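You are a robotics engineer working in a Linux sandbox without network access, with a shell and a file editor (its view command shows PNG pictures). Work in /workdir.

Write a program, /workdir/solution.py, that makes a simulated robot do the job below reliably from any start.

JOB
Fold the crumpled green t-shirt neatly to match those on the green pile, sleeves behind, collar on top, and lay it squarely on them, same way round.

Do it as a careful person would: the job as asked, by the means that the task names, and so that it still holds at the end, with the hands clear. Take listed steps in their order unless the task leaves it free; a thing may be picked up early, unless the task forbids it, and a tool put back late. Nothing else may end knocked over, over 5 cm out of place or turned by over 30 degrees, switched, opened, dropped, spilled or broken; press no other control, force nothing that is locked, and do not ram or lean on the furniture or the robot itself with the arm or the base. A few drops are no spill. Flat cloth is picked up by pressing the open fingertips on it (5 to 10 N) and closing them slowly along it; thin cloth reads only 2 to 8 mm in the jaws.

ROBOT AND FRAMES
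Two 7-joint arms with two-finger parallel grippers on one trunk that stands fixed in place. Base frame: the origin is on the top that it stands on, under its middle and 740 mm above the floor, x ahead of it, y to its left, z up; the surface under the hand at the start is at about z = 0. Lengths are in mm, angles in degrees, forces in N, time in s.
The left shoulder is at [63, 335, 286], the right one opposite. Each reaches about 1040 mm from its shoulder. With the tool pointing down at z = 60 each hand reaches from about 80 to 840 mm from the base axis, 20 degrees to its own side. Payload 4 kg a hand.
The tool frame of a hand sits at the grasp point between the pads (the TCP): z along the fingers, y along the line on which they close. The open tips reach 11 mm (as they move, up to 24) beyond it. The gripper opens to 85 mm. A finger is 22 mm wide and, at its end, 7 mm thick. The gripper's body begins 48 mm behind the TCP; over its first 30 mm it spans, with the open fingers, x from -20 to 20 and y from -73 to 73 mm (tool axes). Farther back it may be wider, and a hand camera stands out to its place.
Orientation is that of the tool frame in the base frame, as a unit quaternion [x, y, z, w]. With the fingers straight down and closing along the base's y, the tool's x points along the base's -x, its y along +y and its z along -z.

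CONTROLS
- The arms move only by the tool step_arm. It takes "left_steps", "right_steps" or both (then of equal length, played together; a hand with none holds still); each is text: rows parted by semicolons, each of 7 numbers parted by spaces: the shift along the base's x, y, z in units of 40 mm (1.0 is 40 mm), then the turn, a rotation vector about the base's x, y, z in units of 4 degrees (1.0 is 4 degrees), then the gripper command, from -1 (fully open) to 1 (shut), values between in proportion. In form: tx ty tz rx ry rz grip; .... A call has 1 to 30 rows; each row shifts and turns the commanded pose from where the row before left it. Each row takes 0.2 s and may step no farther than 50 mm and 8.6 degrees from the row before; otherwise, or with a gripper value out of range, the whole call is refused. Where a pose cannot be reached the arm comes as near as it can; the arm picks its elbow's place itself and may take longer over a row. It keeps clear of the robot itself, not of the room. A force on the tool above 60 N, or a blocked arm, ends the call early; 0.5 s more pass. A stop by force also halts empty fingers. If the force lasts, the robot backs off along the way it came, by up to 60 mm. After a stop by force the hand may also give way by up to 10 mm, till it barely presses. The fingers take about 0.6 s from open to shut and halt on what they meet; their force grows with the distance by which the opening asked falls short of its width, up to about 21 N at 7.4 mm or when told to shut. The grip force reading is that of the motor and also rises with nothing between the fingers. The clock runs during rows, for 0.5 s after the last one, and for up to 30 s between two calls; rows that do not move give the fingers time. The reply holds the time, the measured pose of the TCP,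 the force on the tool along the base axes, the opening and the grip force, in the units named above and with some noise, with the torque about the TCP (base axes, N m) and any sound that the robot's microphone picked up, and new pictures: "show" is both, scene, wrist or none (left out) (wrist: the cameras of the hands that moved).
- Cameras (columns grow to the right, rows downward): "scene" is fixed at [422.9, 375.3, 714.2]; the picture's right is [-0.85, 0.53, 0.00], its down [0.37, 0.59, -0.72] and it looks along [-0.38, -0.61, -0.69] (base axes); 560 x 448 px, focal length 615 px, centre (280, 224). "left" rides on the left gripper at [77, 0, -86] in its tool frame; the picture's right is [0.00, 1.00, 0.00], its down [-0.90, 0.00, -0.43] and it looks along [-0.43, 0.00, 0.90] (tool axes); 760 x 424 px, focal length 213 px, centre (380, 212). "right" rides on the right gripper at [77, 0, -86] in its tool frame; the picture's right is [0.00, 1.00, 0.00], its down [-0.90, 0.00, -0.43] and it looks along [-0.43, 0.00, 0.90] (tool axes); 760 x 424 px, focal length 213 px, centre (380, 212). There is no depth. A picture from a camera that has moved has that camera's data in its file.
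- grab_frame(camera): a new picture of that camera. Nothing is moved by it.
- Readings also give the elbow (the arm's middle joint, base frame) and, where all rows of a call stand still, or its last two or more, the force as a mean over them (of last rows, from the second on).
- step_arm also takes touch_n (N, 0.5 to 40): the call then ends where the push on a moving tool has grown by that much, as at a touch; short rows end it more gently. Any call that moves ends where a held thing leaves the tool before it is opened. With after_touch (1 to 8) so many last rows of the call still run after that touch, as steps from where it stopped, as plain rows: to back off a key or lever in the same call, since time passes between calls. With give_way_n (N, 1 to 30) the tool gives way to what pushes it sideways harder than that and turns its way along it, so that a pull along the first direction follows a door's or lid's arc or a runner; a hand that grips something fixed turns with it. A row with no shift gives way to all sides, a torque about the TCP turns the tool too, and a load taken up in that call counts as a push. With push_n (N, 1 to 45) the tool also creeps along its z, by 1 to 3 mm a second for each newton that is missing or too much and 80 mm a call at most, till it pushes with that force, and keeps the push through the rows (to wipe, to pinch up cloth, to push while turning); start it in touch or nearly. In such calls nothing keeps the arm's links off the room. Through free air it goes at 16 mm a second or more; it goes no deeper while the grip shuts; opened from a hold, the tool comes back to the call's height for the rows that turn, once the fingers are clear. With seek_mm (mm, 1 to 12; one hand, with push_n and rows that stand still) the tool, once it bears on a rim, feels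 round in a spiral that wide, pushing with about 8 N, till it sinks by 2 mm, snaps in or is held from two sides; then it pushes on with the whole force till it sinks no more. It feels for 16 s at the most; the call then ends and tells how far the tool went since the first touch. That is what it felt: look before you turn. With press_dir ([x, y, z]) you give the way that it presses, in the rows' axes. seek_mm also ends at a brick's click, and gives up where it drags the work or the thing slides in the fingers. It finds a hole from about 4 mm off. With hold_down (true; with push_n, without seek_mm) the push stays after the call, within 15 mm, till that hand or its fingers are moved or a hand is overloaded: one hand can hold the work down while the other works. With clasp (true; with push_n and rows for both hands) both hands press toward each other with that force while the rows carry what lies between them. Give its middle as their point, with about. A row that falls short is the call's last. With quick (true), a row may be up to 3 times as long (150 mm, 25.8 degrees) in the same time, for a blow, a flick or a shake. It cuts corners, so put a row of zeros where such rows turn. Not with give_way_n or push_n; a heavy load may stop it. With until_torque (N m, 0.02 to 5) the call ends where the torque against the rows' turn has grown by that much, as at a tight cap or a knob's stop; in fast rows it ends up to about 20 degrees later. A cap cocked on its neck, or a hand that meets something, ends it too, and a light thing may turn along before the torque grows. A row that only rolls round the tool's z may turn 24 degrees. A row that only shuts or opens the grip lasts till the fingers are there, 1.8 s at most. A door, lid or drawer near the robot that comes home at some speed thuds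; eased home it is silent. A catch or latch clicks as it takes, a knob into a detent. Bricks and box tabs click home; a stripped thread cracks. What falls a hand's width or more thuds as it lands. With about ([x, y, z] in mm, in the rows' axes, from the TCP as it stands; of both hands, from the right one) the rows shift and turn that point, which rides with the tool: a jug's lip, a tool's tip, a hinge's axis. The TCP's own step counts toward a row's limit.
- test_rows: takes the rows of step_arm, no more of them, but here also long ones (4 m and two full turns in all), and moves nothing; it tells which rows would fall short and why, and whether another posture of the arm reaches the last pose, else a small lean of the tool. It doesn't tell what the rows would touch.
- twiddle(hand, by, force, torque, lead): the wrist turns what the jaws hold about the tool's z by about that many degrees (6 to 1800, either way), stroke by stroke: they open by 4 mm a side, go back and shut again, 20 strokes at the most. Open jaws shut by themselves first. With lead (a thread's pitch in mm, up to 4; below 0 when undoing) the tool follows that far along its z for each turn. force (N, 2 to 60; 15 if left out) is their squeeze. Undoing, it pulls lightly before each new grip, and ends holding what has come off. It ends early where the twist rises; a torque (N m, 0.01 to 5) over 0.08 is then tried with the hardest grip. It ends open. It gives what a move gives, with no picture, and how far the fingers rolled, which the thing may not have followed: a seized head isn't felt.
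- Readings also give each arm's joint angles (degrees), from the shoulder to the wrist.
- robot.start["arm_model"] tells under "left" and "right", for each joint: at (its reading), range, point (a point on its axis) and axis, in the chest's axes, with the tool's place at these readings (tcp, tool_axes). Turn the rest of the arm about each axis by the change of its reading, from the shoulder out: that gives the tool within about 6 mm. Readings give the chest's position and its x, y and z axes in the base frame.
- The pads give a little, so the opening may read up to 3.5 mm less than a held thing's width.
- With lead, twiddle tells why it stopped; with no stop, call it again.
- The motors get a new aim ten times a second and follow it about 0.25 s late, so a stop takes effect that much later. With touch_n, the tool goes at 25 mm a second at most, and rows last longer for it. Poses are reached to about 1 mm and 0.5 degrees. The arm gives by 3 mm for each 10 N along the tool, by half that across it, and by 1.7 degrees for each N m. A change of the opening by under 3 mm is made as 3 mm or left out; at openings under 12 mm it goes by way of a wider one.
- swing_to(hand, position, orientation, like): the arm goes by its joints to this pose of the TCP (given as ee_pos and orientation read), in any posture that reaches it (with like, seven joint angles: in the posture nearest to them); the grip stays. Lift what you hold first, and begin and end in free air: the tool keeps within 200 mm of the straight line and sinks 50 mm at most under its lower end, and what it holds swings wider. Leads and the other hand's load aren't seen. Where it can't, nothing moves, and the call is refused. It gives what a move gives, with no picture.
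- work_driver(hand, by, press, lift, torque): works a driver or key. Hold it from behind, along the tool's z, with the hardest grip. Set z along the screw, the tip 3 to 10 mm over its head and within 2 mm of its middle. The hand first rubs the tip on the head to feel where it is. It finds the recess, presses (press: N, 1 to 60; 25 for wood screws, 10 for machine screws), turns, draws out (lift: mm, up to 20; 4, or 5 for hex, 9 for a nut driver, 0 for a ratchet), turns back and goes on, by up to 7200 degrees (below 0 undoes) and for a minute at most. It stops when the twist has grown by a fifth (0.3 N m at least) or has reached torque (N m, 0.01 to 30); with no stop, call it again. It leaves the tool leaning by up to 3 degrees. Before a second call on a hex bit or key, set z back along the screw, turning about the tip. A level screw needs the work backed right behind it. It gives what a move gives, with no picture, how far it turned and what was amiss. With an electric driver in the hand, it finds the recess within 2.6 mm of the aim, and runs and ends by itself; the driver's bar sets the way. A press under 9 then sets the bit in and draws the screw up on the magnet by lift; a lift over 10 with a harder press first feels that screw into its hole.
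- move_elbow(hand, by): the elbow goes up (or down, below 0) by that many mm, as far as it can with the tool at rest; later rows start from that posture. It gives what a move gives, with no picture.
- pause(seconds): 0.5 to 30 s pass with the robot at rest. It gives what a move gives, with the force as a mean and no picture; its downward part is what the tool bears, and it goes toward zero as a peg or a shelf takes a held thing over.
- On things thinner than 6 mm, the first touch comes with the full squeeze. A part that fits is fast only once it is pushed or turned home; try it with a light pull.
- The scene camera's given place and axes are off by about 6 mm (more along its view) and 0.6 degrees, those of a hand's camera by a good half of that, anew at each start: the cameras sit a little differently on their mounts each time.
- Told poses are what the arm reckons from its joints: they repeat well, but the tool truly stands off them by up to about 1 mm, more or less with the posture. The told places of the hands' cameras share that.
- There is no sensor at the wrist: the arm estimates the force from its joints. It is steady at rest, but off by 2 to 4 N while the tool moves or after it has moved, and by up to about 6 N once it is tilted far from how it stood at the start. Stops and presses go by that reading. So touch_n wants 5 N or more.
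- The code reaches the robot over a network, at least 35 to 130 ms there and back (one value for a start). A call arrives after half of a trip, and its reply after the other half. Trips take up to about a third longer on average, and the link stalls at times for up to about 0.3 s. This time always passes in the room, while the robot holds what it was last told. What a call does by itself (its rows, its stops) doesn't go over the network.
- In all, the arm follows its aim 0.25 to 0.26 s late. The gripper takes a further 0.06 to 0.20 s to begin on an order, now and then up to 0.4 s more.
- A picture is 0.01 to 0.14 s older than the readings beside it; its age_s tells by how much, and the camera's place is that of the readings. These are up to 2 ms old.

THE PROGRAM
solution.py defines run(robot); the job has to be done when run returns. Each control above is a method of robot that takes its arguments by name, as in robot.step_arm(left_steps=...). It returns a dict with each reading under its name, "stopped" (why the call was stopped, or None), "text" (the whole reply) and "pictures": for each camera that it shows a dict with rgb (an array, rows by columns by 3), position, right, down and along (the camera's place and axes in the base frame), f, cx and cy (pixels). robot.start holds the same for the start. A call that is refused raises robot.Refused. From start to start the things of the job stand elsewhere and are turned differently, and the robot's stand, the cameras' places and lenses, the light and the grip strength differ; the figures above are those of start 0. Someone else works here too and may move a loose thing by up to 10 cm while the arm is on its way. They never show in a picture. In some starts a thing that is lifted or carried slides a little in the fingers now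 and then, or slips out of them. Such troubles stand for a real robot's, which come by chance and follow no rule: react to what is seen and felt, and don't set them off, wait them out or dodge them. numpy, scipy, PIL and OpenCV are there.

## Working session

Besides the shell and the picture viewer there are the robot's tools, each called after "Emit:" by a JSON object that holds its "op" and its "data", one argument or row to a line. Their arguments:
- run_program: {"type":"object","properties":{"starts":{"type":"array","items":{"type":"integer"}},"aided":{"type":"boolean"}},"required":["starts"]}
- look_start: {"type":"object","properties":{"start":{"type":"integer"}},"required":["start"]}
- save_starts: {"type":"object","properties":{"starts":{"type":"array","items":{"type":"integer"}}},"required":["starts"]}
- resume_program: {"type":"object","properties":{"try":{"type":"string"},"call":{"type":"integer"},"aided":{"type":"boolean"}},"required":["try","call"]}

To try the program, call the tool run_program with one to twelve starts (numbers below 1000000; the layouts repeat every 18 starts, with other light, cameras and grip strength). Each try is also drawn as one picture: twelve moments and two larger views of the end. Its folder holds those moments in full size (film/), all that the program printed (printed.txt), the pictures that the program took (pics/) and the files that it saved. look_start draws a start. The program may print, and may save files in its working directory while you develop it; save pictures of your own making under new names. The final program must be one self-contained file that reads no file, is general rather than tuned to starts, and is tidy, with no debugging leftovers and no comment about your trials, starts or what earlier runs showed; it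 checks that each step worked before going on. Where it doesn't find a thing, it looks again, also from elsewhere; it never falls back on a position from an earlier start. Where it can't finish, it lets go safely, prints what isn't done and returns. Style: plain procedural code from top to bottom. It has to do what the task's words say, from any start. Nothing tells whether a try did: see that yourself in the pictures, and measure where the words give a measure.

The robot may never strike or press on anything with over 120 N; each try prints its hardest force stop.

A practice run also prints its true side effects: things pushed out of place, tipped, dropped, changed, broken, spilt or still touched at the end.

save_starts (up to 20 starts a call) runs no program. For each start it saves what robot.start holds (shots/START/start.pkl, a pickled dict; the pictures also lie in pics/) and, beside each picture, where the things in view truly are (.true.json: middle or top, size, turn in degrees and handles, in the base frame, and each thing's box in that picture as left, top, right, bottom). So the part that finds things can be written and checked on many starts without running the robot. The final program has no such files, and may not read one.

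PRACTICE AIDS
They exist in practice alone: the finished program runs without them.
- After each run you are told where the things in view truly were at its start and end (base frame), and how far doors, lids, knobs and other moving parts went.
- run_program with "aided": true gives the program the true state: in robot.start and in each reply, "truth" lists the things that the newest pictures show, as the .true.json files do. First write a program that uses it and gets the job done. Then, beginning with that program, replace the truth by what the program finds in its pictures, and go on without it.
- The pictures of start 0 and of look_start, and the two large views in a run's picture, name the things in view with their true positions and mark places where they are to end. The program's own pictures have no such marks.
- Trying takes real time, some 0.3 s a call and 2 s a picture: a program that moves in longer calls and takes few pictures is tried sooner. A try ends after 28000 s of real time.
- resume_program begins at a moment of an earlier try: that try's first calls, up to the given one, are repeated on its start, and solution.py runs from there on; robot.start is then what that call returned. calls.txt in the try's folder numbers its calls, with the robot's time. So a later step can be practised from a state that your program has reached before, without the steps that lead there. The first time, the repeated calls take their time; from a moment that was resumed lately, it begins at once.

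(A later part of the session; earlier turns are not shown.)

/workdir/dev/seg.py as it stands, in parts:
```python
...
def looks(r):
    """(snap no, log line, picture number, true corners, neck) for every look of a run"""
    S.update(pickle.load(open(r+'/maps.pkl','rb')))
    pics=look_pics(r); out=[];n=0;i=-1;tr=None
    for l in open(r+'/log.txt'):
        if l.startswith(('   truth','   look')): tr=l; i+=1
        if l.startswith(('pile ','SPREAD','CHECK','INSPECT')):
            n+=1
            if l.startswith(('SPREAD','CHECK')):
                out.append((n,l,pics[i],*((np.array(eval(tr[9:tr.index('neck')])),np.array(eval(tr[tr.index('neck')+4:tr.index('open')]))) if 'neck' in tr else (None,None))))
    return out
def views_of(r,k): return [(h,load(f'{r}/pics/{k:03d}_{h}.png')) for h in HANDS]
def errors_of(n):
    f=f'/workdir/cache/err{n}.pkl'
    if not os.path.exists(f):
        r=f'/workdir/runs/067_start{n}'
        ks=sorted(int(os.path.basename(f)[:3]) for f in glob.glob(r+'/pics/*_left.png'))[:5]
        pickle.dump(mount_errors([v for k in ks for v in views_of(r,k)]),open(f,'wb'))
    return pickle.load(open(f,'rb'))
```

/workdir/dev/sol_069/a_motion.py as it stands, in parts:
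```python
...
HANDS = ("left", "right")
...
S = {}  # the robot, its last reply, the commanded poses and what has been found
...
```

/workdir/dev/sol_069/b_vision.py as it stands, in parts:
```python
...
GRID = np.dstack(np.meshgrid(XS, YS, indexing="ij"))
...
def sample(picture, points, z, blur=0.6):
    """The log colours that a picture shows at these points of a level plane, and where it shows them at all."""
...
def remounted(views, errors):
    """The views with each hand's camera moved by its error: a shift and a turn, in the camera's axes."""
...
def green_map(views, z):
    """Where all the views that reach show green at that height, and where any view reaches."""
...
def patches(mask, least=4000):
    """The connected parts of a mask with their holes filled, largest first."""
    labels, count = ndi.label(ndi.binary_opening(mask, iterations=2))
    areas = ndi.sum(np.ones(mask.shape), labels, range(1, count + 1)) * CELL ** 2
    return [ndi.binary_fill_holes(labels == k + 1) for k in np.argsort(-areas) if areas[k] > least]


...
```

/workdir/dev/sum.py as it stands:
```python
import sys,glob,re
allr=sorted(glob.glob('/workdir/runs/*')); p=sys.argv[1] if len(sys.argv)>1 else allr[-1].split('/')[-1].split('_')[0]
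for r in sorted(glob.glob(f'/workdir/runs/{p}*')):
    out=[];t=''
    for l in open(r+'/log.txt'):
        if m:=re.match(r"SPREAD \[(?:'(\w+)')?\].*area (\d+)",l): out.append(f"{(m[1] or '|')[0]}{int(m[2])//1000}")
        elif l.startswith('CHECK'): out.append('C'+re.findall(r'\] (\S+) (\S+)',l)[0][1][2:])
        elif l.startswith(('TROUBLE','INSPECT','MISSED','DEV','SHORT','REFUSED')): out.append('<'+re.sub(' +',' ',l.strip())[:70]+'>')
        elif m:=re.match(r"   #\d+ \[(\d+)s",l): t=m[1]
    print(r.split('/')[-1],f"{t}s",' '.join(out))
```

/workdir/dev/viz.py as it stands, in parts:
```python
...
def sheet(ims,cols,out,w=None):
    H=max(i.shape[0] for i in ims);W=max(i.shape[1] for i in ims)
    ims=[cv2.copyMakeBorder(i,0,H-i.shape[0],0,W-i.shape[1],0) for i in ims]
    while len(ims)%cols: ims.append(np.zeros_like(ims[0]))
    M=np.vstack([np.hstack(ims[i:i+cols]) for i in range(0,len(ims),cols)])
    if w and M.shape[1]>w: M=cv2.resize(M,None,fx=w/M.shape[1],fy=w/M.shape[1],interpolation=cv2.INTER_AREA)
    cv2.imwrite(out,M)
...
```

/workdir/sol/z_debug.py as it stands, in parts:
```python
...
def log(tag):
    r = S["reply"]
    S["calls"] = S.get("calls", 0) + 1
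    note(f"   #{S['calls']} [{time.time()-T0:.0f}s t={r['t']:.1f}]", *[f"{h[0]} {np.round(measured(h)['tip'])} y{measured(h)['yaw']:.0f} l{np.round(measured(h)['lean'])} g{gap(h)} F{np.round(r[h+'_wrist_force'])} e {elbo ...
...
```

Emit:
{"op": "run_program", "data": {
  "starts": [200,201,202,203,204,205,206,207,208,209,210,211]
}}

```text
start 200: the program ran to its end; ended at 480 s after 166 calls; force stops 0; side effects: none; picture: runs/069_start200/film.png
truly, at the start (base frame, mm): green t-shirt middle [335.0, -83.0, 22.0], its own corners (two of the hem, then the upper outer ends) [[295.0, -144.0, 17.0], [288.0, -113.0, 2.0], [347.0, -110.0, 1.0], [252.0, -1.0, 1.0]], the middle of its top edge [363.0, -57.0, 4.0], 23% lying open; folded purple t-shirt middle [604.0, -246.0, 30.0], turned -89.0 degrees; folded green t-shirt middle [334.0, -382.0, 51.0], turned -90.0 degrees; folded purple t-shirt middle [610.0, -252.0, 10.0], turned -91.0 degrees; folded green t-shirt middle [329.0, -381.0, 30.0], turned -89.0 degrees; folded green t-shirt middle [335.0, -387.0, 10.0], turned -91.0 degrees; peg basket middle [625.0, 310.0, 25.0], turned -90.0 degrees
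truly, at the end (base frame, mm): green t-shirt middle [319.0, -383.0, 73.0], its own corners (two of the hem, then the upper outer ends) [[400.0, -351.0, 77.0], [406.0, -401.0, 74.0], [351.0, -342.0, 71.0], [336.0, -416.0, 75.0]], the middle of its top edge [395.0, -379.0, 67.0], 26% lying open; folded green t-shirt middle [334.0, -382.0, 51.0], turned -90.0 degrees; folded purple t-shirt middle [604.0, -246.0, 30.0], turned -89.0 degrees; folded green t-shirt middle [329.0, -381.0, 30.0], turned -89.0 degrees; folded green t-shirt middle [335.0, -387.0, 10.0], turned -91.0 degrees; folded purple t-shirt middle [610.0, -252.0, 10.0], turned -91.0 degrees; peg basket middle [625.0, 310.0, 25.0], turned -90.0 degrees; guest tray middle [355.0, 530.0, 13.0], turned -90.0 degrees
The shirt is folded and lies on the pile.

start 201: the program ran to its end; ended at 415 s after 148 calls; force stops 0; side effects: none; picture: runs/069_start201/film.png
truly, at the start (base frame, mm): green t-shirt middle [262.0, 4.0, 22.0], its own corners (two of the hem, then the upper outer ends) [[230.0, -61.0, 17.0], [219.0, -31.0, 2.0], [277.0, -21.0, 1.0], [170.0, 75.0, 1.0]], the middle of its top edge [287.0, 33.0, 4.0], 23% lying open; peg basket middle [575.0, 360.0, 25.0], turned -90.0 degrees; folded purple t-shirt middle [554.0, -196.0, 30.0], turned -89.0 degrees; folded purple t-shirt middle [560.0, -202.0, 10.0], turned -91.0 degrees; folded green t-shirt middle [284.0, -332.0, 51.0], turned -90.0 degrees; folded green t-shirt middle [279.0, -331.0, 30.0], turned -89.0 degrees; folded green t-shirt middle [285.0, -337.0, 10.0], turned -91.0 degrees; guest tray middle [305.0, 580.0, 13.0], turned -90.0 degrees
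truly, at the end (base frame, mm): green t-shirt middle [276.0, -331.0, 73.0], its own corners (two of the hem, then the upper outer ends) [[368.0, -283.0, 76.0], [366.0, -368.0, 71.0], [303.0, -292.0, 71.0], [301.0, -365.0, 75.0]], the middle of its top edge [364.0, -325.0, 68.0], 27% lying open; folded green t-shirt middle [284.0, -332.0, 51.0], turned -90.0 degrees; folded purple t-shirt middle [554.0, -196.0, 30.0], turned -89.0 degrees; folded green t-shirt middle [279.0, -331.0, 30.0], turned -89.0 degrees; folded purple t-shirt middle [560.0, -202.0, 10.0], turned -91.0 degrees; folded green t-shirt middle [285.0, -337.0, 10.0], turned -91.0 degrees; peg basket middle [575.0, 360.0, 25.0], turned -90.0 degrees; guest tray middle [305.0, 580.0, 13.0], turned -90.0 degrees
The shirt is folded and lies on the pile.

start 202: the program ran to its end; ended at 575 s after 199 calls; force stops 0; side effects: none; picture: runs/069_start202/film.png
truly, at the start (base frame, mm): green t-shirt middle [207.0, -274.0, 22.0], its own corners (two of the hem, then the upper outer ends) [[143.0, -309.0, 17.0], [152.0, -278.0, 2.0], [205.0, -303.0, 1.0], [174.0, -163.0, 1.0]], the middle of its top edge [245.0, -265.0, 4.0], 23% lying open; folded purple t-shirt middle [554.0, -496.0, 30.0], turned -89.0 degrees; folded purple t-shirt middle [560.0, -502.0, 10.0], turned -91.0 degrees; folded green t-shirt middle [284.0, -632.0, 51.0], turned -90.0 degrees; folded green t-shirt middle [279.0, -631.0, 30.0], turned -89.0 degrees; folded green t-shirt middle [285.0, -637.0, 10.0], turned -91.0 degrees; peg basket middle [575.0, 60.0, 25.0], turned -90.0 degrees
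truly, at the end (base frame, mm): green t-shirt middle [285.0, -630.0, 77.0], its own corners (two of the hem, then the upper outer ends) [[372.0, -589.0, 71.0], [349.0, -665.0, 74.0], [319.0, -603.0, 80.0], [308.0, -661.0, 72.0]], the middle of its top edge [373.0, -632.0, 68.0], 25% lying open; folded green t-shirt middle [284.0, -632.0, 51.0], turned -90.0 degrees; folded purple t-shirt middle [554.0, -496.0, 30.0], turned -89.0 degrees; folded green t-shirt middle [279.0, -631.0, 30.0], turned -89.0 degrees; folded purple t-shirt middle [560.0, -502.0, 10.0], turned -91.0 degrees; folded green t-shirt middle [285.0, -637.0, 10.0], turned -91.0 degrees; guest tray middle [305.0, 280.0, 13.0], turned -90.0 degrees; guest soap middle [315.0, 492.0, 26.0], turned -94.0 degrees; guest soap middle [225.0, 460.0, 26.0], turned -99.0 degrees; guest soap middle [225.0, 524.0, 26.0], turned -89.0 degrees; guest soap middle [315.0, 556.0, 26.0], turned -84.0 degrees; guest soap middle [225.0, 588.0, 26.0], turned -79.0 degrees
Starting over: the fingers did not catch the cloth
The shirt is folded and lies on the pile.

start 203: the program ran to its end; ended at 614 s after 212 calls; force stops 0; side effects: none; picture: runs/069_start203/film.png
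truly, at the start (base frame, mm): green t-shirt middle [321.0, -30.0, 22.0], its own corners (two of the hem, then the upper outer ends) [[254.0, -58.0, 17.0], [266.0, -28.0, 2.0], [316.0, -59.0, 1.0], [298.0, 84.0, 1.0]], the middle of its top edge [359.0, -25.0, 4.0], 24% lying open; folded purple t-shirt middle [604.0, -246.0, 30.0], turned -89.0 degrees; folded purple t-shirt middle [610.0, -252.0, 10.0], turned -91.0 degrees; folded green t-shirt middle [334.0, -382.0, 51.0], turned -90.0 degrees; folded green t-shirt middle [329.0, -381.0, 30.0], turned -89.0 degrees; folded green t-shirt middle [335.0, -387.0, 10.0], turned -91.0 degrees; peg basket middle [625.0, 310.0, 25.0], turned -90.0 degrees
truly, at the end (base frame, mm): green t-shirt middle [328.0, -381.0, 73.0], its own corners (two of the hem, then the upper outer ends) [[412.0, -350.0, 70.0], [416.0, -419.0, 74.0], [347.0, -344.0, 72.0], [355.0, -417.0, 72.0]], the middle of its top edge [403.0, -386.0, 67.0], 27% lying open; folded green t-shirt middle [334.0, -382.0, 51.0], turned -90.0 degrees; folded purple t-shirt middle [604.0, -246.0, 30.0], turned -89.0 degrees; folded green t-shirt middle [329.0, -381.0, 30.0], turned -89.0 degrees; folded green t-shirt middle [335.0, -387.0, 10.0], turned -91.0 degrees; folded purple t-shirt middle [610.0, -252.0, 10.0], turned -91.0 degrees; peg basket middle [625.0, 310.0, 25.0], turned -90.0 degrees; guest tray middle [355.0, 530.0, 13.0], turned -90.0 degrees
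The shirt is folded and lies on the pile.

start 204: the program ran to its end; ended at 501 s after 179 calls; force stops 0; side effects: none; picture: runs/069_start204/film.png
truly, at the start (base frame, mm): green t-shirt middle [335.0, -158.0, 22.0], its own corners (two of the hem, then the upper outer ends) [[285.0, -211.0, 17.0], [284.0, -179.0, 2.0], [342.0, -186.0, 1.0], [267.0, -63.0, 1.0]], the middle of its top edge [367.0, -137.0, 4.0], 24% lying open; folded green t-shirt middle [334.0, -482.0, 51.0], turned -90.0 degrees; folded green t-shirt middle [329.0, -481.0, 30.0], turned -89.0 degrees; folded green t-shirt middle [335.0, -487.0, 10.0], turned -91.0 degrees; folded purple t-shirt middle [604.0, -346.0, 30.0], turned -89.0 degrees; folded purple t-shirt middle [610.0, -352.0, 10.0], turned -91.0 degrees; peg basket middle [625.0, 210.0, 25.0], turned -90.0 degrees
truly, at the end (base frame, mm): green t-shirt middle [334.0, -480.0, 73.0], its own corners (two of the hem, then the upper outer ends) [[420.0, -453.0, 77.0], [423.0, -518.0, 71.0], [362.0, -445.0, 70.0], [348.0, -520.0, 74.0]], the middle of its top edge [416.0, -483.0, 67.0], 26% lying open; folded green t-shirt middle [334.0, -482.0, 51.0], turned -90.0 degrees; folded purple t-shirt middle [604.0, -346.0, 30.0], turned -89.0 degrees; folded green t-shirt middle [329.0, -481.0, 30.0], turned -89.0 degrees; folded green t-shirt middle [335.0, -487.0, 10.0], turned -91.0 degrees; folded purple t-shirt middle [610.0, -352.0, 10.0], turned -91.0 degrees; guest tray middle [355.0, 430.0, 13.0], turned -90.0 degrees; peg basket middle [625.0, 210.0, 25.0], turned -90.0 degrees; guest soap middle [365.0, 642.0, 26.0], turned -94.0 degrees; guest soap middle [275.0, 610.0, 26.0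], turned -99.0 degrees
The shirt is folded and lies on the pile.

start 205: the program ran to its end; ended at 417 s after 146 calls; force stops 0; side effects: none; picture: runs/069_start205/film.png
truly, at the start (base frame, mm): green t-shirt middle [235.0, -288.0, 22.0], its own corners (two of the hem, then the upper outer ends) [[192.0, -347.0, 17.0], [186.0, -315.0, 2.0], [245.0, -315.0, 1.0], [157.0, -202.0, 1.0]], the middle of its top edge [264.0, -264.0, 4.0], 23% lying open; folded purple t-shirt middle [554.0, -496.0, 30.0], turned -89.0 degrees; folded green t-shirt middle [284.0, -632.0, 51.0], turned -90.0 degrees; folded purple t-shirt middle [560.0, -502.0, 10.0], turned -91.0 degrees; peg basket middle [575.0, 60.0, 25.0], turned -90.0 degrees; folded green t-shirt middle [279.0, -631.0, 30.0], turned -89.0 degrees; folded green t-shirt middle [285.0, -637.0, 10.0], turned -91.0 degrees
truly, at the end (base frame, mm): green t-shirt middle [283.0, -629.0, 79.0], its own corners (two of the hem, then the upper outer ends) [[381.0, -592.0, 79.0], [358.0, -658.0, 75.0], [304.0, -594.0, 86.0], [291.0, -660.0, 74.0]], the middle of its top edge [364.0, -632.0, 76.0], 24% lying open; folded green t-shirt middle [284.0, -632.0, 51.0], turned -90.0 degrees; folded purple t-shirt middle [554.0, -496.0, 30.0], turned -89.0 degrees; folded green t-shirt middle [279.0, -631.0, 30.0], turned -89.0 degrees; folded green t-shirt middle [285.0, -637.0, 10.0], turned -91.0 degrees; folded purple t-shirt middle [560.0, -502.0, 10.0], turned -91.0 degrees; guest tray middle [305.0, 280.0, 13.0], turned -90.0 degrees; guest soap middle [315.0, 492.0, 26.0], turned -94.0 degrees; guest soap middle [225.0, 460.0, 26.0], turned -99.0 degrees; guest soap middle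 [225.0, 524.0, 26.0], turned -89.0 degrees; guest soap middle [315.0, 556.0, 26.0], turned -84.0 degrees; guest soap middle [225.0, 588.0, 26.0], turned -79.0 degrees
The shirt is folded and lies on the pile.

start 206: the program ran to its end; ended at 333 s after 109 calls; force stops 0; side effects: none; picture: runs/069_start206/film.png
truly, at the start (base frame, mm): green t-shirt middle [268.0, -318.0, 22.0], its own corners (two of the hem, then the upper outer ends) [[200.0, -342.0, 17.0], [213.0, -313.0, 2.0], [262.0, -346.0, 1.0], [253.0, -203.0, 1.0]], the middle of its top edge [306.0, -315.0, 4.0], 23% lying open; peg basket middle [575.0, 60.0, 25.0], turned -90.0 degrees; folded purple t-shirt middle [554.0, -496.0, 30.0], turned -89.0 degrees; folded purple t-shirt middle [560.0, -502.0, 10.0], turned -91.0 degrees; folded green t-shirt middle [284.0, -632.0, 51.0], turned -90.0 degrees; folded green t-shirt middle [279.0, -631.0, 30.0], turned -89.0 degrees; folded green t-shirt middle [285.0, -637.0, 10.0], turned -91.0 degrees
truly, at the end (base frame, mm): green t-shirt middle [295.0, -625.0, 75.0], its own corners (two of the hem, then the upper outer ends) [[379.0, -613.0, 70.0], [372.0, -668.0, 72.0], [321.0, -599.0, 79.0], [329.0, -653.0, 73.0]], the middle of its top edge [362.0, -637.0, 66.0], 25% lying open; folded green t-shirt middle [284.0, -632.0, 51.0], turned -90.0 degrees; folded purple t-shirt middle [554.0, -496.0, 30.0], turned -89.0 degrees; folded green t-shirt middle [279.0, -631.0, 30.0], turned -89.0 degrees; folded green t-shirt middle [285.0, -637.0, 10.0], turned -91.0 degrees; folded purple t-shirt middle [560.0, -502.0, 10.0], turned -91.0 degrees; guest tray middle [305.0, 280.0, 13.0], turned -90.0 degrees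; guest soap middle [315.0, 492.0, 26.0], turned -94.0 degrees; guest soap middle [225.0, 460.0, 26.0], turned -99.0 degrees; guest soap middle [225.0, 524.0, 26.0], turned -89.0 degrees; guest soap middle [315.0, 556.0, 26.0], turned -84.0 degrees; guest soap middle [225.0, 588.0, 26.0], turned -79.0 degrees
The shirt is folded and lies on the pile.

start 207: the program ran to its end; ended at 351 s after 127 calls; force stops 0; side effects: none; picture: runs/069_start207/film.png
truly, at the start (base frame, mm): green t-shirt middle [247.0, 69.0, 22.0], its own corners (two of the hem, then the upper outer ends) [[203.0, 12.0, 17.0], [198.0, 43.0, 2.0], [257.0, 41.0, 1.0], [172.0, 158.0, 1.0]], the middle of its top edge [278.0, 92.0, 4.0], 24% lying open; folded purple t-shirt middle [554.0, -196.0, 30.0], turned -89.0 degrees; folded purple t-shirt middle [560.0, -202.0, 10.0], turned -91.0 degrees; peg basket middle [575.0, 360.0, 25.0], turned -90.0 degrees; folded green t-shirt middle [284.0, -332.0, 51.0], turned -90.0 degrees; folded green t-shirt middle [279.0, -331.0, 30.0], turned -89.0 degrees; folded green t-shirt middle [285.0, -337.0, 10.0], turned -91.0 degrees
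truly, at the end (base frame, mm): green t-shirt middle [277.0, -332.0, 72.0], its own corners (two of the hem, then the upper outer ends) [[361.0, -298.0, 71.0], [359.0, -369.0, 72.0], [311.0, -294.0, 70.0], [298.0, -366.0, 74.0]], the middle of its top edge [372.0, -337.0, 67.0], 28% lying open; folded green t-shirt middle [284.0, -332.0, 51.0], turned -90.0 degrees; folded purple t-shirt middle [554.0, -196.0, 30.0], turned -89.0 degrees; folded green t-shirt middle [279.0, -331.0, 30.0], turned -89.0 degrees; folded purple t-shirt middle [560.0, -202.0, 10.0], turned -91.0 degrees; folded green t-shirt middle [285.0, -337.0, 10.0], turned -91.0 degrees; peg basket middle [575.0, 360.0, 25.0], turned -90.0 degrees; guest tray middle [305.0, 580.0, 13.0], turned -90.0 degrees
The shirt is folded and lies on the pile.

start 208: the program ran to its end; ended at 450 s after 163 calls; force stops 0; side effects: none; picture: runs/069_start208/film.png
truly, at the start (base frame, mm): green t-shirt middle [223.0, 54.0, 22.0], its own corners (two of the hem, then the upper outer ends) [[167.0, 8.0, 17.0], [170.0, 40.0, 2.0], [226.0, 26.0, 1.0], [168.0, 157.0, 1.0]], the middle of its top edge [257.0, 71.0, 4.0], 23% lying open; folded purple t-shirt middle [554.0, -196.0, 30.0], turned -89.0 degrees; folded purple t-shirt middle [560.0, -202.0, 10.0], turned -91.0 degrees; folded green t-shirt middle [284.0, -332.0, 51.0], turned -90.0 degrees; folded green t-shirt middle [279.0, -331.0, 30.0], turned -89.0 degrees; peg basket middle [575.0, 360.0, 25.0], turned -90.0 degrees; folded green t-shirt middle [285.0, -337.0, 10.0], turned -91.0 degrees
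truly, at the end (base frame, mm): green t-shirt middle [277.0, -330.0, 74.0], its own corners (two of the hem, then the upper outer ends) [[367.0, -310.0, 70.0], [367.0, -370.0, 70.0], [300.0, -297.0, 70.0], [291.0, -364.0, 81.0]], the middle of its top edge [355.0, -330.0, 67.0], 27% lying open; folded green t-shirt middle [284.0, -332.0, 51.0], turned -90.0 degrees; folded purple t-shirt middle [554.0, -196.0, 30.0], turned -89.0 degrees; folded green t-shirt middle [279.0, -331.0, 30.0], turned -89.0 degrees; folded green t-shirt middle [285.0, -337.0, 10.0], turned -91.0 degrees; folded purple t-shirt middle [560.0, -202.0, 10.0], turned -91.0 degrees; peg basket middle [575.0, 360.0, 25.0], turned -90.0 degrees; guest tray middle [305.0, 580.0, 13.0], turned -90.0 degrees
The shirt is folded and lies on the pile.

start 209: the program ran to its end; ended at 319 s after 116 calls; force stops 0; side effects: none; picture: runs/069_start209/film.png
truly, at the start (base frame, mm): green t-shirt middle [252.0, -42.0, 22.0], its own corners (two of the hem, then the upper outer ends) [[188.0, -77.0, 17.0], [197.0, -46.0, 2.0], [250.0, -71.0, 1.0], [219.0, 69.0, 1.0]], the middle of its top edge [290.0, -33.0, 4.0], 23% lying open; folded purple t-shirt middle [604.0, -246.0, 30.0], turned -89.0 degrees; folded green t-shirt middle [334.0, -382.0, 51.0], turned -90.0 degrees; folded purple t-shirt middle [610.0, -252.0, 10.0], turned -91.0 degrees; folded green t-shirt middle [329.0, -381.0, 30.0], turned -89.0 degrees; folded green t-shirt middle [335.0, -387.0, 10.0], turned -91.0 degrees; peg basket middle [625.0, 310.0, 25.0], turned -90.0 degrees
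truly, at the end (base frame, mm): green t-shirt middle [327.0, -383.0, 75.0], its own corners (two of the hem, then the upper outer ends) [[414.0, -352.0, 71.0], [406.0, -426.0, 71.0], [349.0, -350.0, 78.0], [356.0, -414.0, 72.0]], the middle of its top edge [417.0, -387.0, 69.0], 27% lying open; folded green t-shirt middle [334.0, -382.0, 51.0], turned -90.0 degrees; folded purple t-shirt middle [604.0, -246.0, 30.0], turned -89.0 degrees; folded green t-shirt middle [329.0, -381.0, 30.0], turned -89.0 degrees; folded green t-shirt middle [335.0, -387.0, 10.0], turned -91.0 degrees; folded purple t-shirt middle [610.0, -252.0, 10.0], turned -91.0 degrees; peg basket middle [625.0, 310.0, 25.0], turned -90.0 degrees; guest tray middle [355.0, 530.0, 13.0], turned -90.0 degrees
The shirt is folded and lies on the pile.

start 210: the program ran to its end; ended at 500 s after 176 calls; force stops 0; side effects: none; picture: runs/069_start210/film.png
truly, at the start (base frame, mm): green t-shirt middle [209.0, 19.0, 22.0], its own corners (two of the hem, then the upper outer ends) [[149.0, -22.0, 17.0], [155.0, 10.0, 2.0], [210.0, -10.0, 1.0], [165.0, 127.0, 1.0]], the middle of its top edge [245.0, 31.0, 4.0], 24% lying open; peg basket middle [575.0, 410.0, 25.0], turned -90.0 degrees; folded purple t-shirt middle [554.0, -146.0, 30.0], turned -89.0 degrees; folded purple t-shirt middle [560.0, -152.0, 10.0], turned -91.0 degrees; folded green t-shirt middle [284.0, -282.0, 51.0], turned -90.0 degrees; guest tray middle [305.0, 630.0, 13.0], turned -90.0 degrees; folded green t-shirt middle [279.0, -281.0, 30.0], turned -89.0 degrees; folded green t-shirt middle [285.0, -287.0, 10.0], turned -91.0 degrees
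truly, at the end (base frame, mm): green t-shirt middle [275.0, -277.0, 73.0], its own corners (two of the hem, then the upper outer ends) [[357.0, -258.0, 71.0], [357.0, -320.0, 73.0], [297.0, -239.0, 73.0], [296.0, -319.0, 73.0]], the middle of its top edge [373.0, -279.0, 63.0], 28% lying open; folded green t-shirt middle [284.0, -282.0, 51.0], turned -90.0 degrees; folded purple t-shirt middle [554.0, -146.0, 30.0], turned -89.0 degrees; folded green t-shirt middle [279.0, -281.0, 30.0], turned -89.0 degrees; folded green t-shirt middle [285.0, -287.0, 10.0], turned -91.0 degrees; folded purple t-shirt middle [560.0, -152.0, 10.0], turned -91.0 degrees; peg basket middle [575.0, 410.0, 25.0], turned -90.0 degrees; guest tray middle [305.0, 630.0, 13.0], turned -90.0 degrees
The shirt is folded and lies on the pile.

start 211: the program ran to its end; ended at 672 s after 247 calls; force stops 0; side effects: none; picture: runs/069_start211/film.png
truly, at the start (base frame, mm): green t-shirt middle [334.0, -98.0, 22.0], its own corners (two of the hem, then the upper outer ends) [[280.0, -146.0, 17.0], [281.0, -114.0, 2.0], [339.0, -126.0, 1.0], [276.0, 3.0, 1.0]], the middle of its top edge [368.0, -80.0, 4.0], 23% lying open; folded green t-shirt middle [334.0, -432.0, 51.0], turned -90.0 degrees; folded green t-shirt middle [329.0, -431.0, 30.0], turned -89.0 degrees; folded green t-shirt middle [335.0, -437.0, 10.0], turned -91.0 degrees; folded purple t-shirt middle [604.0, -296.0, 30.0], turned -89.0 degrees; folded purple t-shirt middle [610.0, -302.0, 10.0], turned -91.0 degrees
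truly, at the end (base frame, mm): green t-shirt middle [325.0, -435.0, 74.0], its own corners (two of the hem, then the upper outer ends) [[417.0, -408.0, 71.0], [401.0, -466.0, 75.0], [382.0, -456.0, 70.0], [343.0, -463.0, 76.0]], the middle of its top edge [408.0, -432.0, 67.0], 27% lying open; folded green t-shirt middle [334.0, -432.0, 51.0], turned -90.0 degrees; folded purple t-shirt middle [604.0, -296.0, 30.0], turned -89.0 degrees; folded green t-shirt middle [329.0, -431.0, 30.0], turned -89.0 degrees; folded green t-shirt middle [335.0, -437.0, 10.0], turned -91.0 degrees; folded purple t-shirt middle [610.0, -302.0, 10.0], turned -91.0 degrees; guest tray middle [355.0, 480.0, 13.0], turned -90.0 degrees; peg basket middle [625.0, 260.0, 25.0], turned -90.0 degrees
The shirt is folded and lies on the pile.
```

```bash
cd /workdir; python3 dev/sum.py 069 | cut -c1-420; python3 dev/ends.py 069
```

```text
069_start200 1894s |26 d37 d44 o68 o83 h113 d52 o83 h113 s107 h117 C951 C946 C941 C947 <INSPECT 84 57 495 500 overhang 9 shift [17.1 2. ] creased 0.007>
069_start201 1655s |25 d52 d47 o94 h110 s104 h114 s105 h118 C949 C955 C944 C946 C951 <INSPECT 82 57 627 585 overhang 5 shift [ 7. -6.8] creased 0.0>
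069_start202 2159s |27 d36 d46 o82 o73 h101 s90 h112 s102 h118 <MISSED NIP ['left'] [0.0]> <MISSED NIP ['left'] [0.0]> <MISSED NIP ['left'] [0.0]> <TROUBLE the fingers did not catch the cloth> <REFUSED it found no way there; nothing moved> |118 s103 h119 C951 C955 C953 C962 C943 <INSPECT 95 58 563 564 overhang 9 shift [ -5.2 -15.5] creased 0.0>
069_start203 2189s |26 d49 d48 o72 d55 o79 o81 h111 d47 o83 h111 s104 h118 s111 h119 C943 C952 C952 C953 <INSPECT 83 59 535 500 overhang 5 shift [ 0.2 -0.5] creased 0.0>
069_start204 1853s |26 d36 d44 o68 o81 h114 d44 o77 s78 h113 s106 h118 C94 C928 C925 C925 <INSPECT 87 58 510 522 overhang 6 shift [-8.6 -7.1] creased 0.0>
069_start205 1529s |25 d41 d49 o78 o80 h107 s100 h115 C936 C913 <MISSED NIP ['right'] [1.9]> C917 C91 C932 <INSPECT 98 57 441 527 overhang 4 shift [-3.5 -8.6] creased 0.0>
069_start206 1303s |27 d43 d49 o83 h110 C939 C908 C952 C935 C938 <INSPECT 84 55 528 541 overhang 15 shift [-14.7 -16.2] creased 0.0>
069_start207 1454s |26 d52 d44 o82 h112 s101 h119 C95 C94 C951 C956 C939 <INSPECT 79 58 512 515 overhang 6 shift [ 4.4 -0.6] creased 0.0>
069_start208 1742s |26 d45 d55 o40 d45 d44 o75 s81 h114 s103 h119 C942 C952 C966 C97 <INSPECT 86 58 586 591 overhang 1 shift [ 2.8 -5.7] creased 0.0>
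069_start209 1276s |27 d53 d54 o64 o80 h115 C942 C958 C952 C963 <INSPECT 87 58 509 526 overhang 8 shift [ 2.9 -1.6] creased 0.0>
069_start210 1933s |27 d55 d56 o69 o81 h110 d54 o84 h115 s106 h119 C943 C948 C931 C932 C914 <INSPECT 86 57 514 576 overhang 8 shift [ -6.5 -14.1] creased 0.0>
069_start211 2320s |26 d39 d41 o69 o80 h112 d44 o70 o80 o67 d53 d49 o68 o79 h107 s100 h111 C889 C951 C962 C965 <INSPECT 83 55 521 514 overhang 4 shift [11.2 -7.6] creased 0.0>
```

View /workdir/v/a.png

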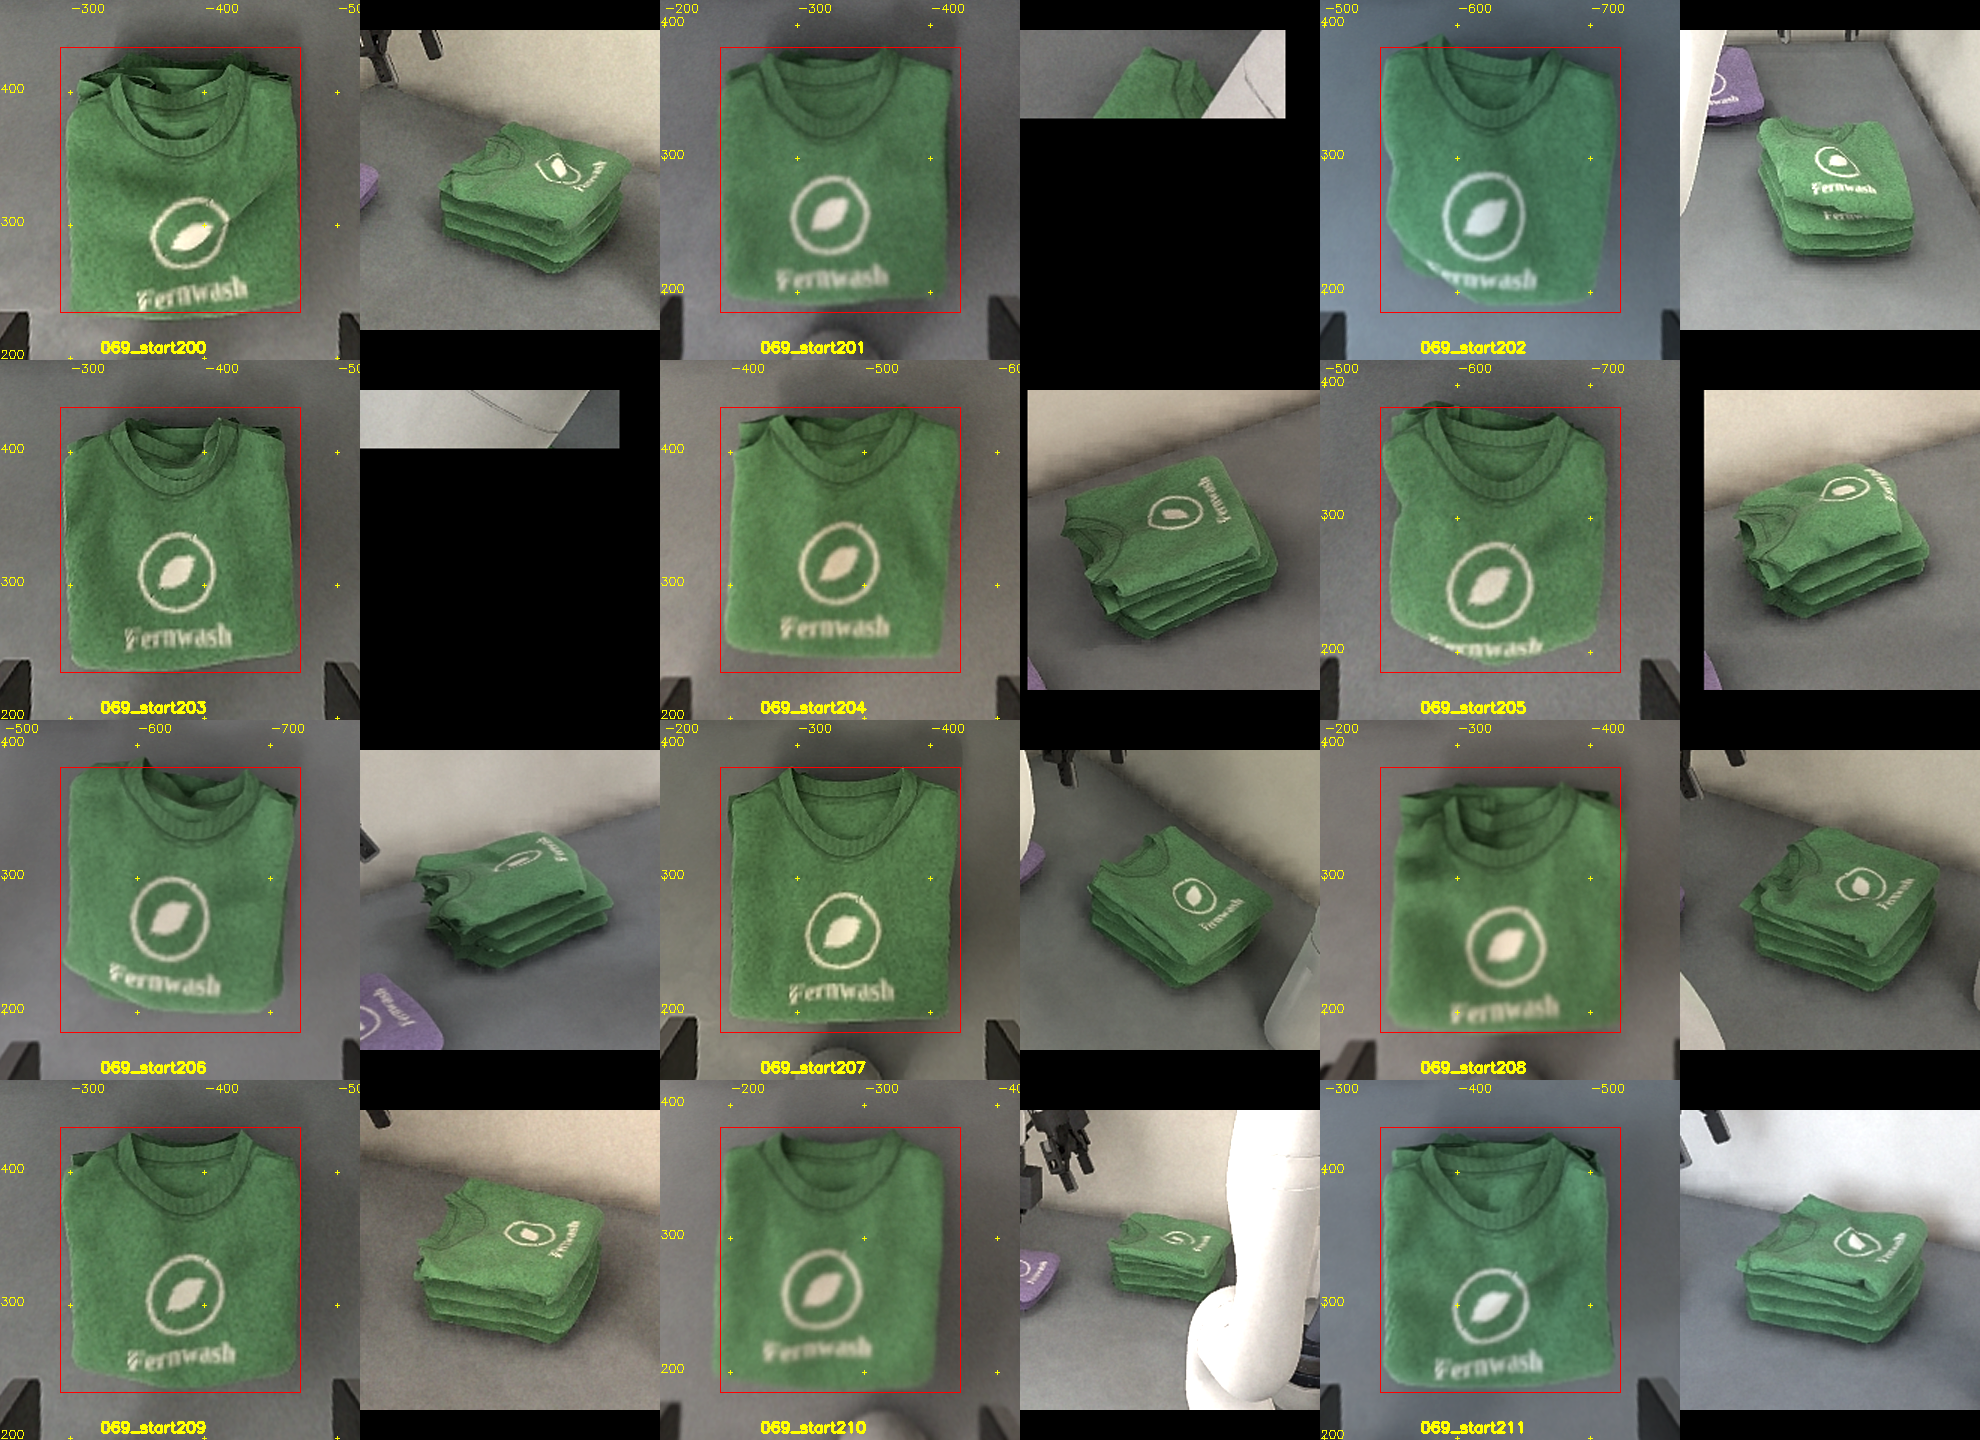

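```bash
cd /workdir; cat dev/snaps.py; cat > dev/t26.py <<'E'
from seg import *
ims=[]
for a in sys.argv[1:]:
    r='/workdir/runs/'+a; txt=open(r+'/log.txt').read()
    E=np.array([float(x) for x in re.search(r'mount errors \d+ \[(.*?)\]',txt).group(1).split()]); E=dict(zip(HANDS,E.reshape(2,6)))
    L=looks(r); i=max(k for k,x in enumerate(L) if x[1].startswith('SPREAD'))
    row=[x for x in L[i:]]; row=row[:4]+row[-1:]
    for sn,l,k,_,_ in row:
        views=remounted(views_of(r,k),E); green,seen=green_map(views,4)
        shirt=[p for p in patches(green,6000) if (p&S['pile']['mask']).sum()<0.2*S['pile']['mask'].sum()][0]
        c=GRID[shirt].mean(0); P=c+np.dstack(np.meshgrid(np.arange(200,-220,-1.),np.arange(200,-200,-1.),indexing='ij'))
        im=np.hstack([(np.exp(sample(p,P[:,i*200:(i+1)*200],12,.3)[0])-4)*1.4 for i,(h,p) in enumerate(views)]).clip(0,255).astype(np.uint8)[:,:,::-1].copy()
        cv2.putText(im,f'{a[-3:]} {k}',(4,16),0,.6,(255,255,0),2); ims.append(im)
sheet(ims,5,'/workdir/v/a.png')
E
cd dev; python3 t26.py 069_start202 069_start205 069_start206 069_start200
```

```text
import sys; sys.path.insert(0,'/workdir/dev')
from viz import *
import argparse
ap=argparse.ArgumentParser(); ap.add_argument('runs',nargs='*'); ap.add_argument('-c',type=int,default=4); ap.add_argument('-s',default=':'); ap.add_argument('-w',type=int,default=1600); ap.add_argument('-l',type=int,default=0);ap.add_argument('-g',default=None)
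a=ap.parse_args()
allr=sorted(glob.glob('runs/*')); last=allr[-1].split('_')[0]
runs=[r for x in a.runs for r in glob.glob(f'runs/{x}*' if '_' not in x else f'runs/{x}')] or [r for r in allr if r.startswith(last)]
ims=[]
for r in runs:
    if a.l:
        print('==',r)
        for l in open(r+'/log.txt'):
            if a.l>1 or not l.startswith('   '): print(l.rstrip()[:260])
    fs=eval('sorted(glob.glob(r+"/snap*.png"))['+a.s+']')
    for f in fs:
        im=cv2.imread(f)
        if im.shape[1]>500: im=cv2.resize(im,None,fx=500/im.shape[1],fy=500/im.shape[1],interpolation=cv2.INTER_AREA)
        cv2.putText(im,r.split('start')[1],(4,im.shape[0]-8),0,.7,(0,255,255),2); ims.append(im)
if ims: sheet(ims,a.c,'v/a.png',a.w)
```

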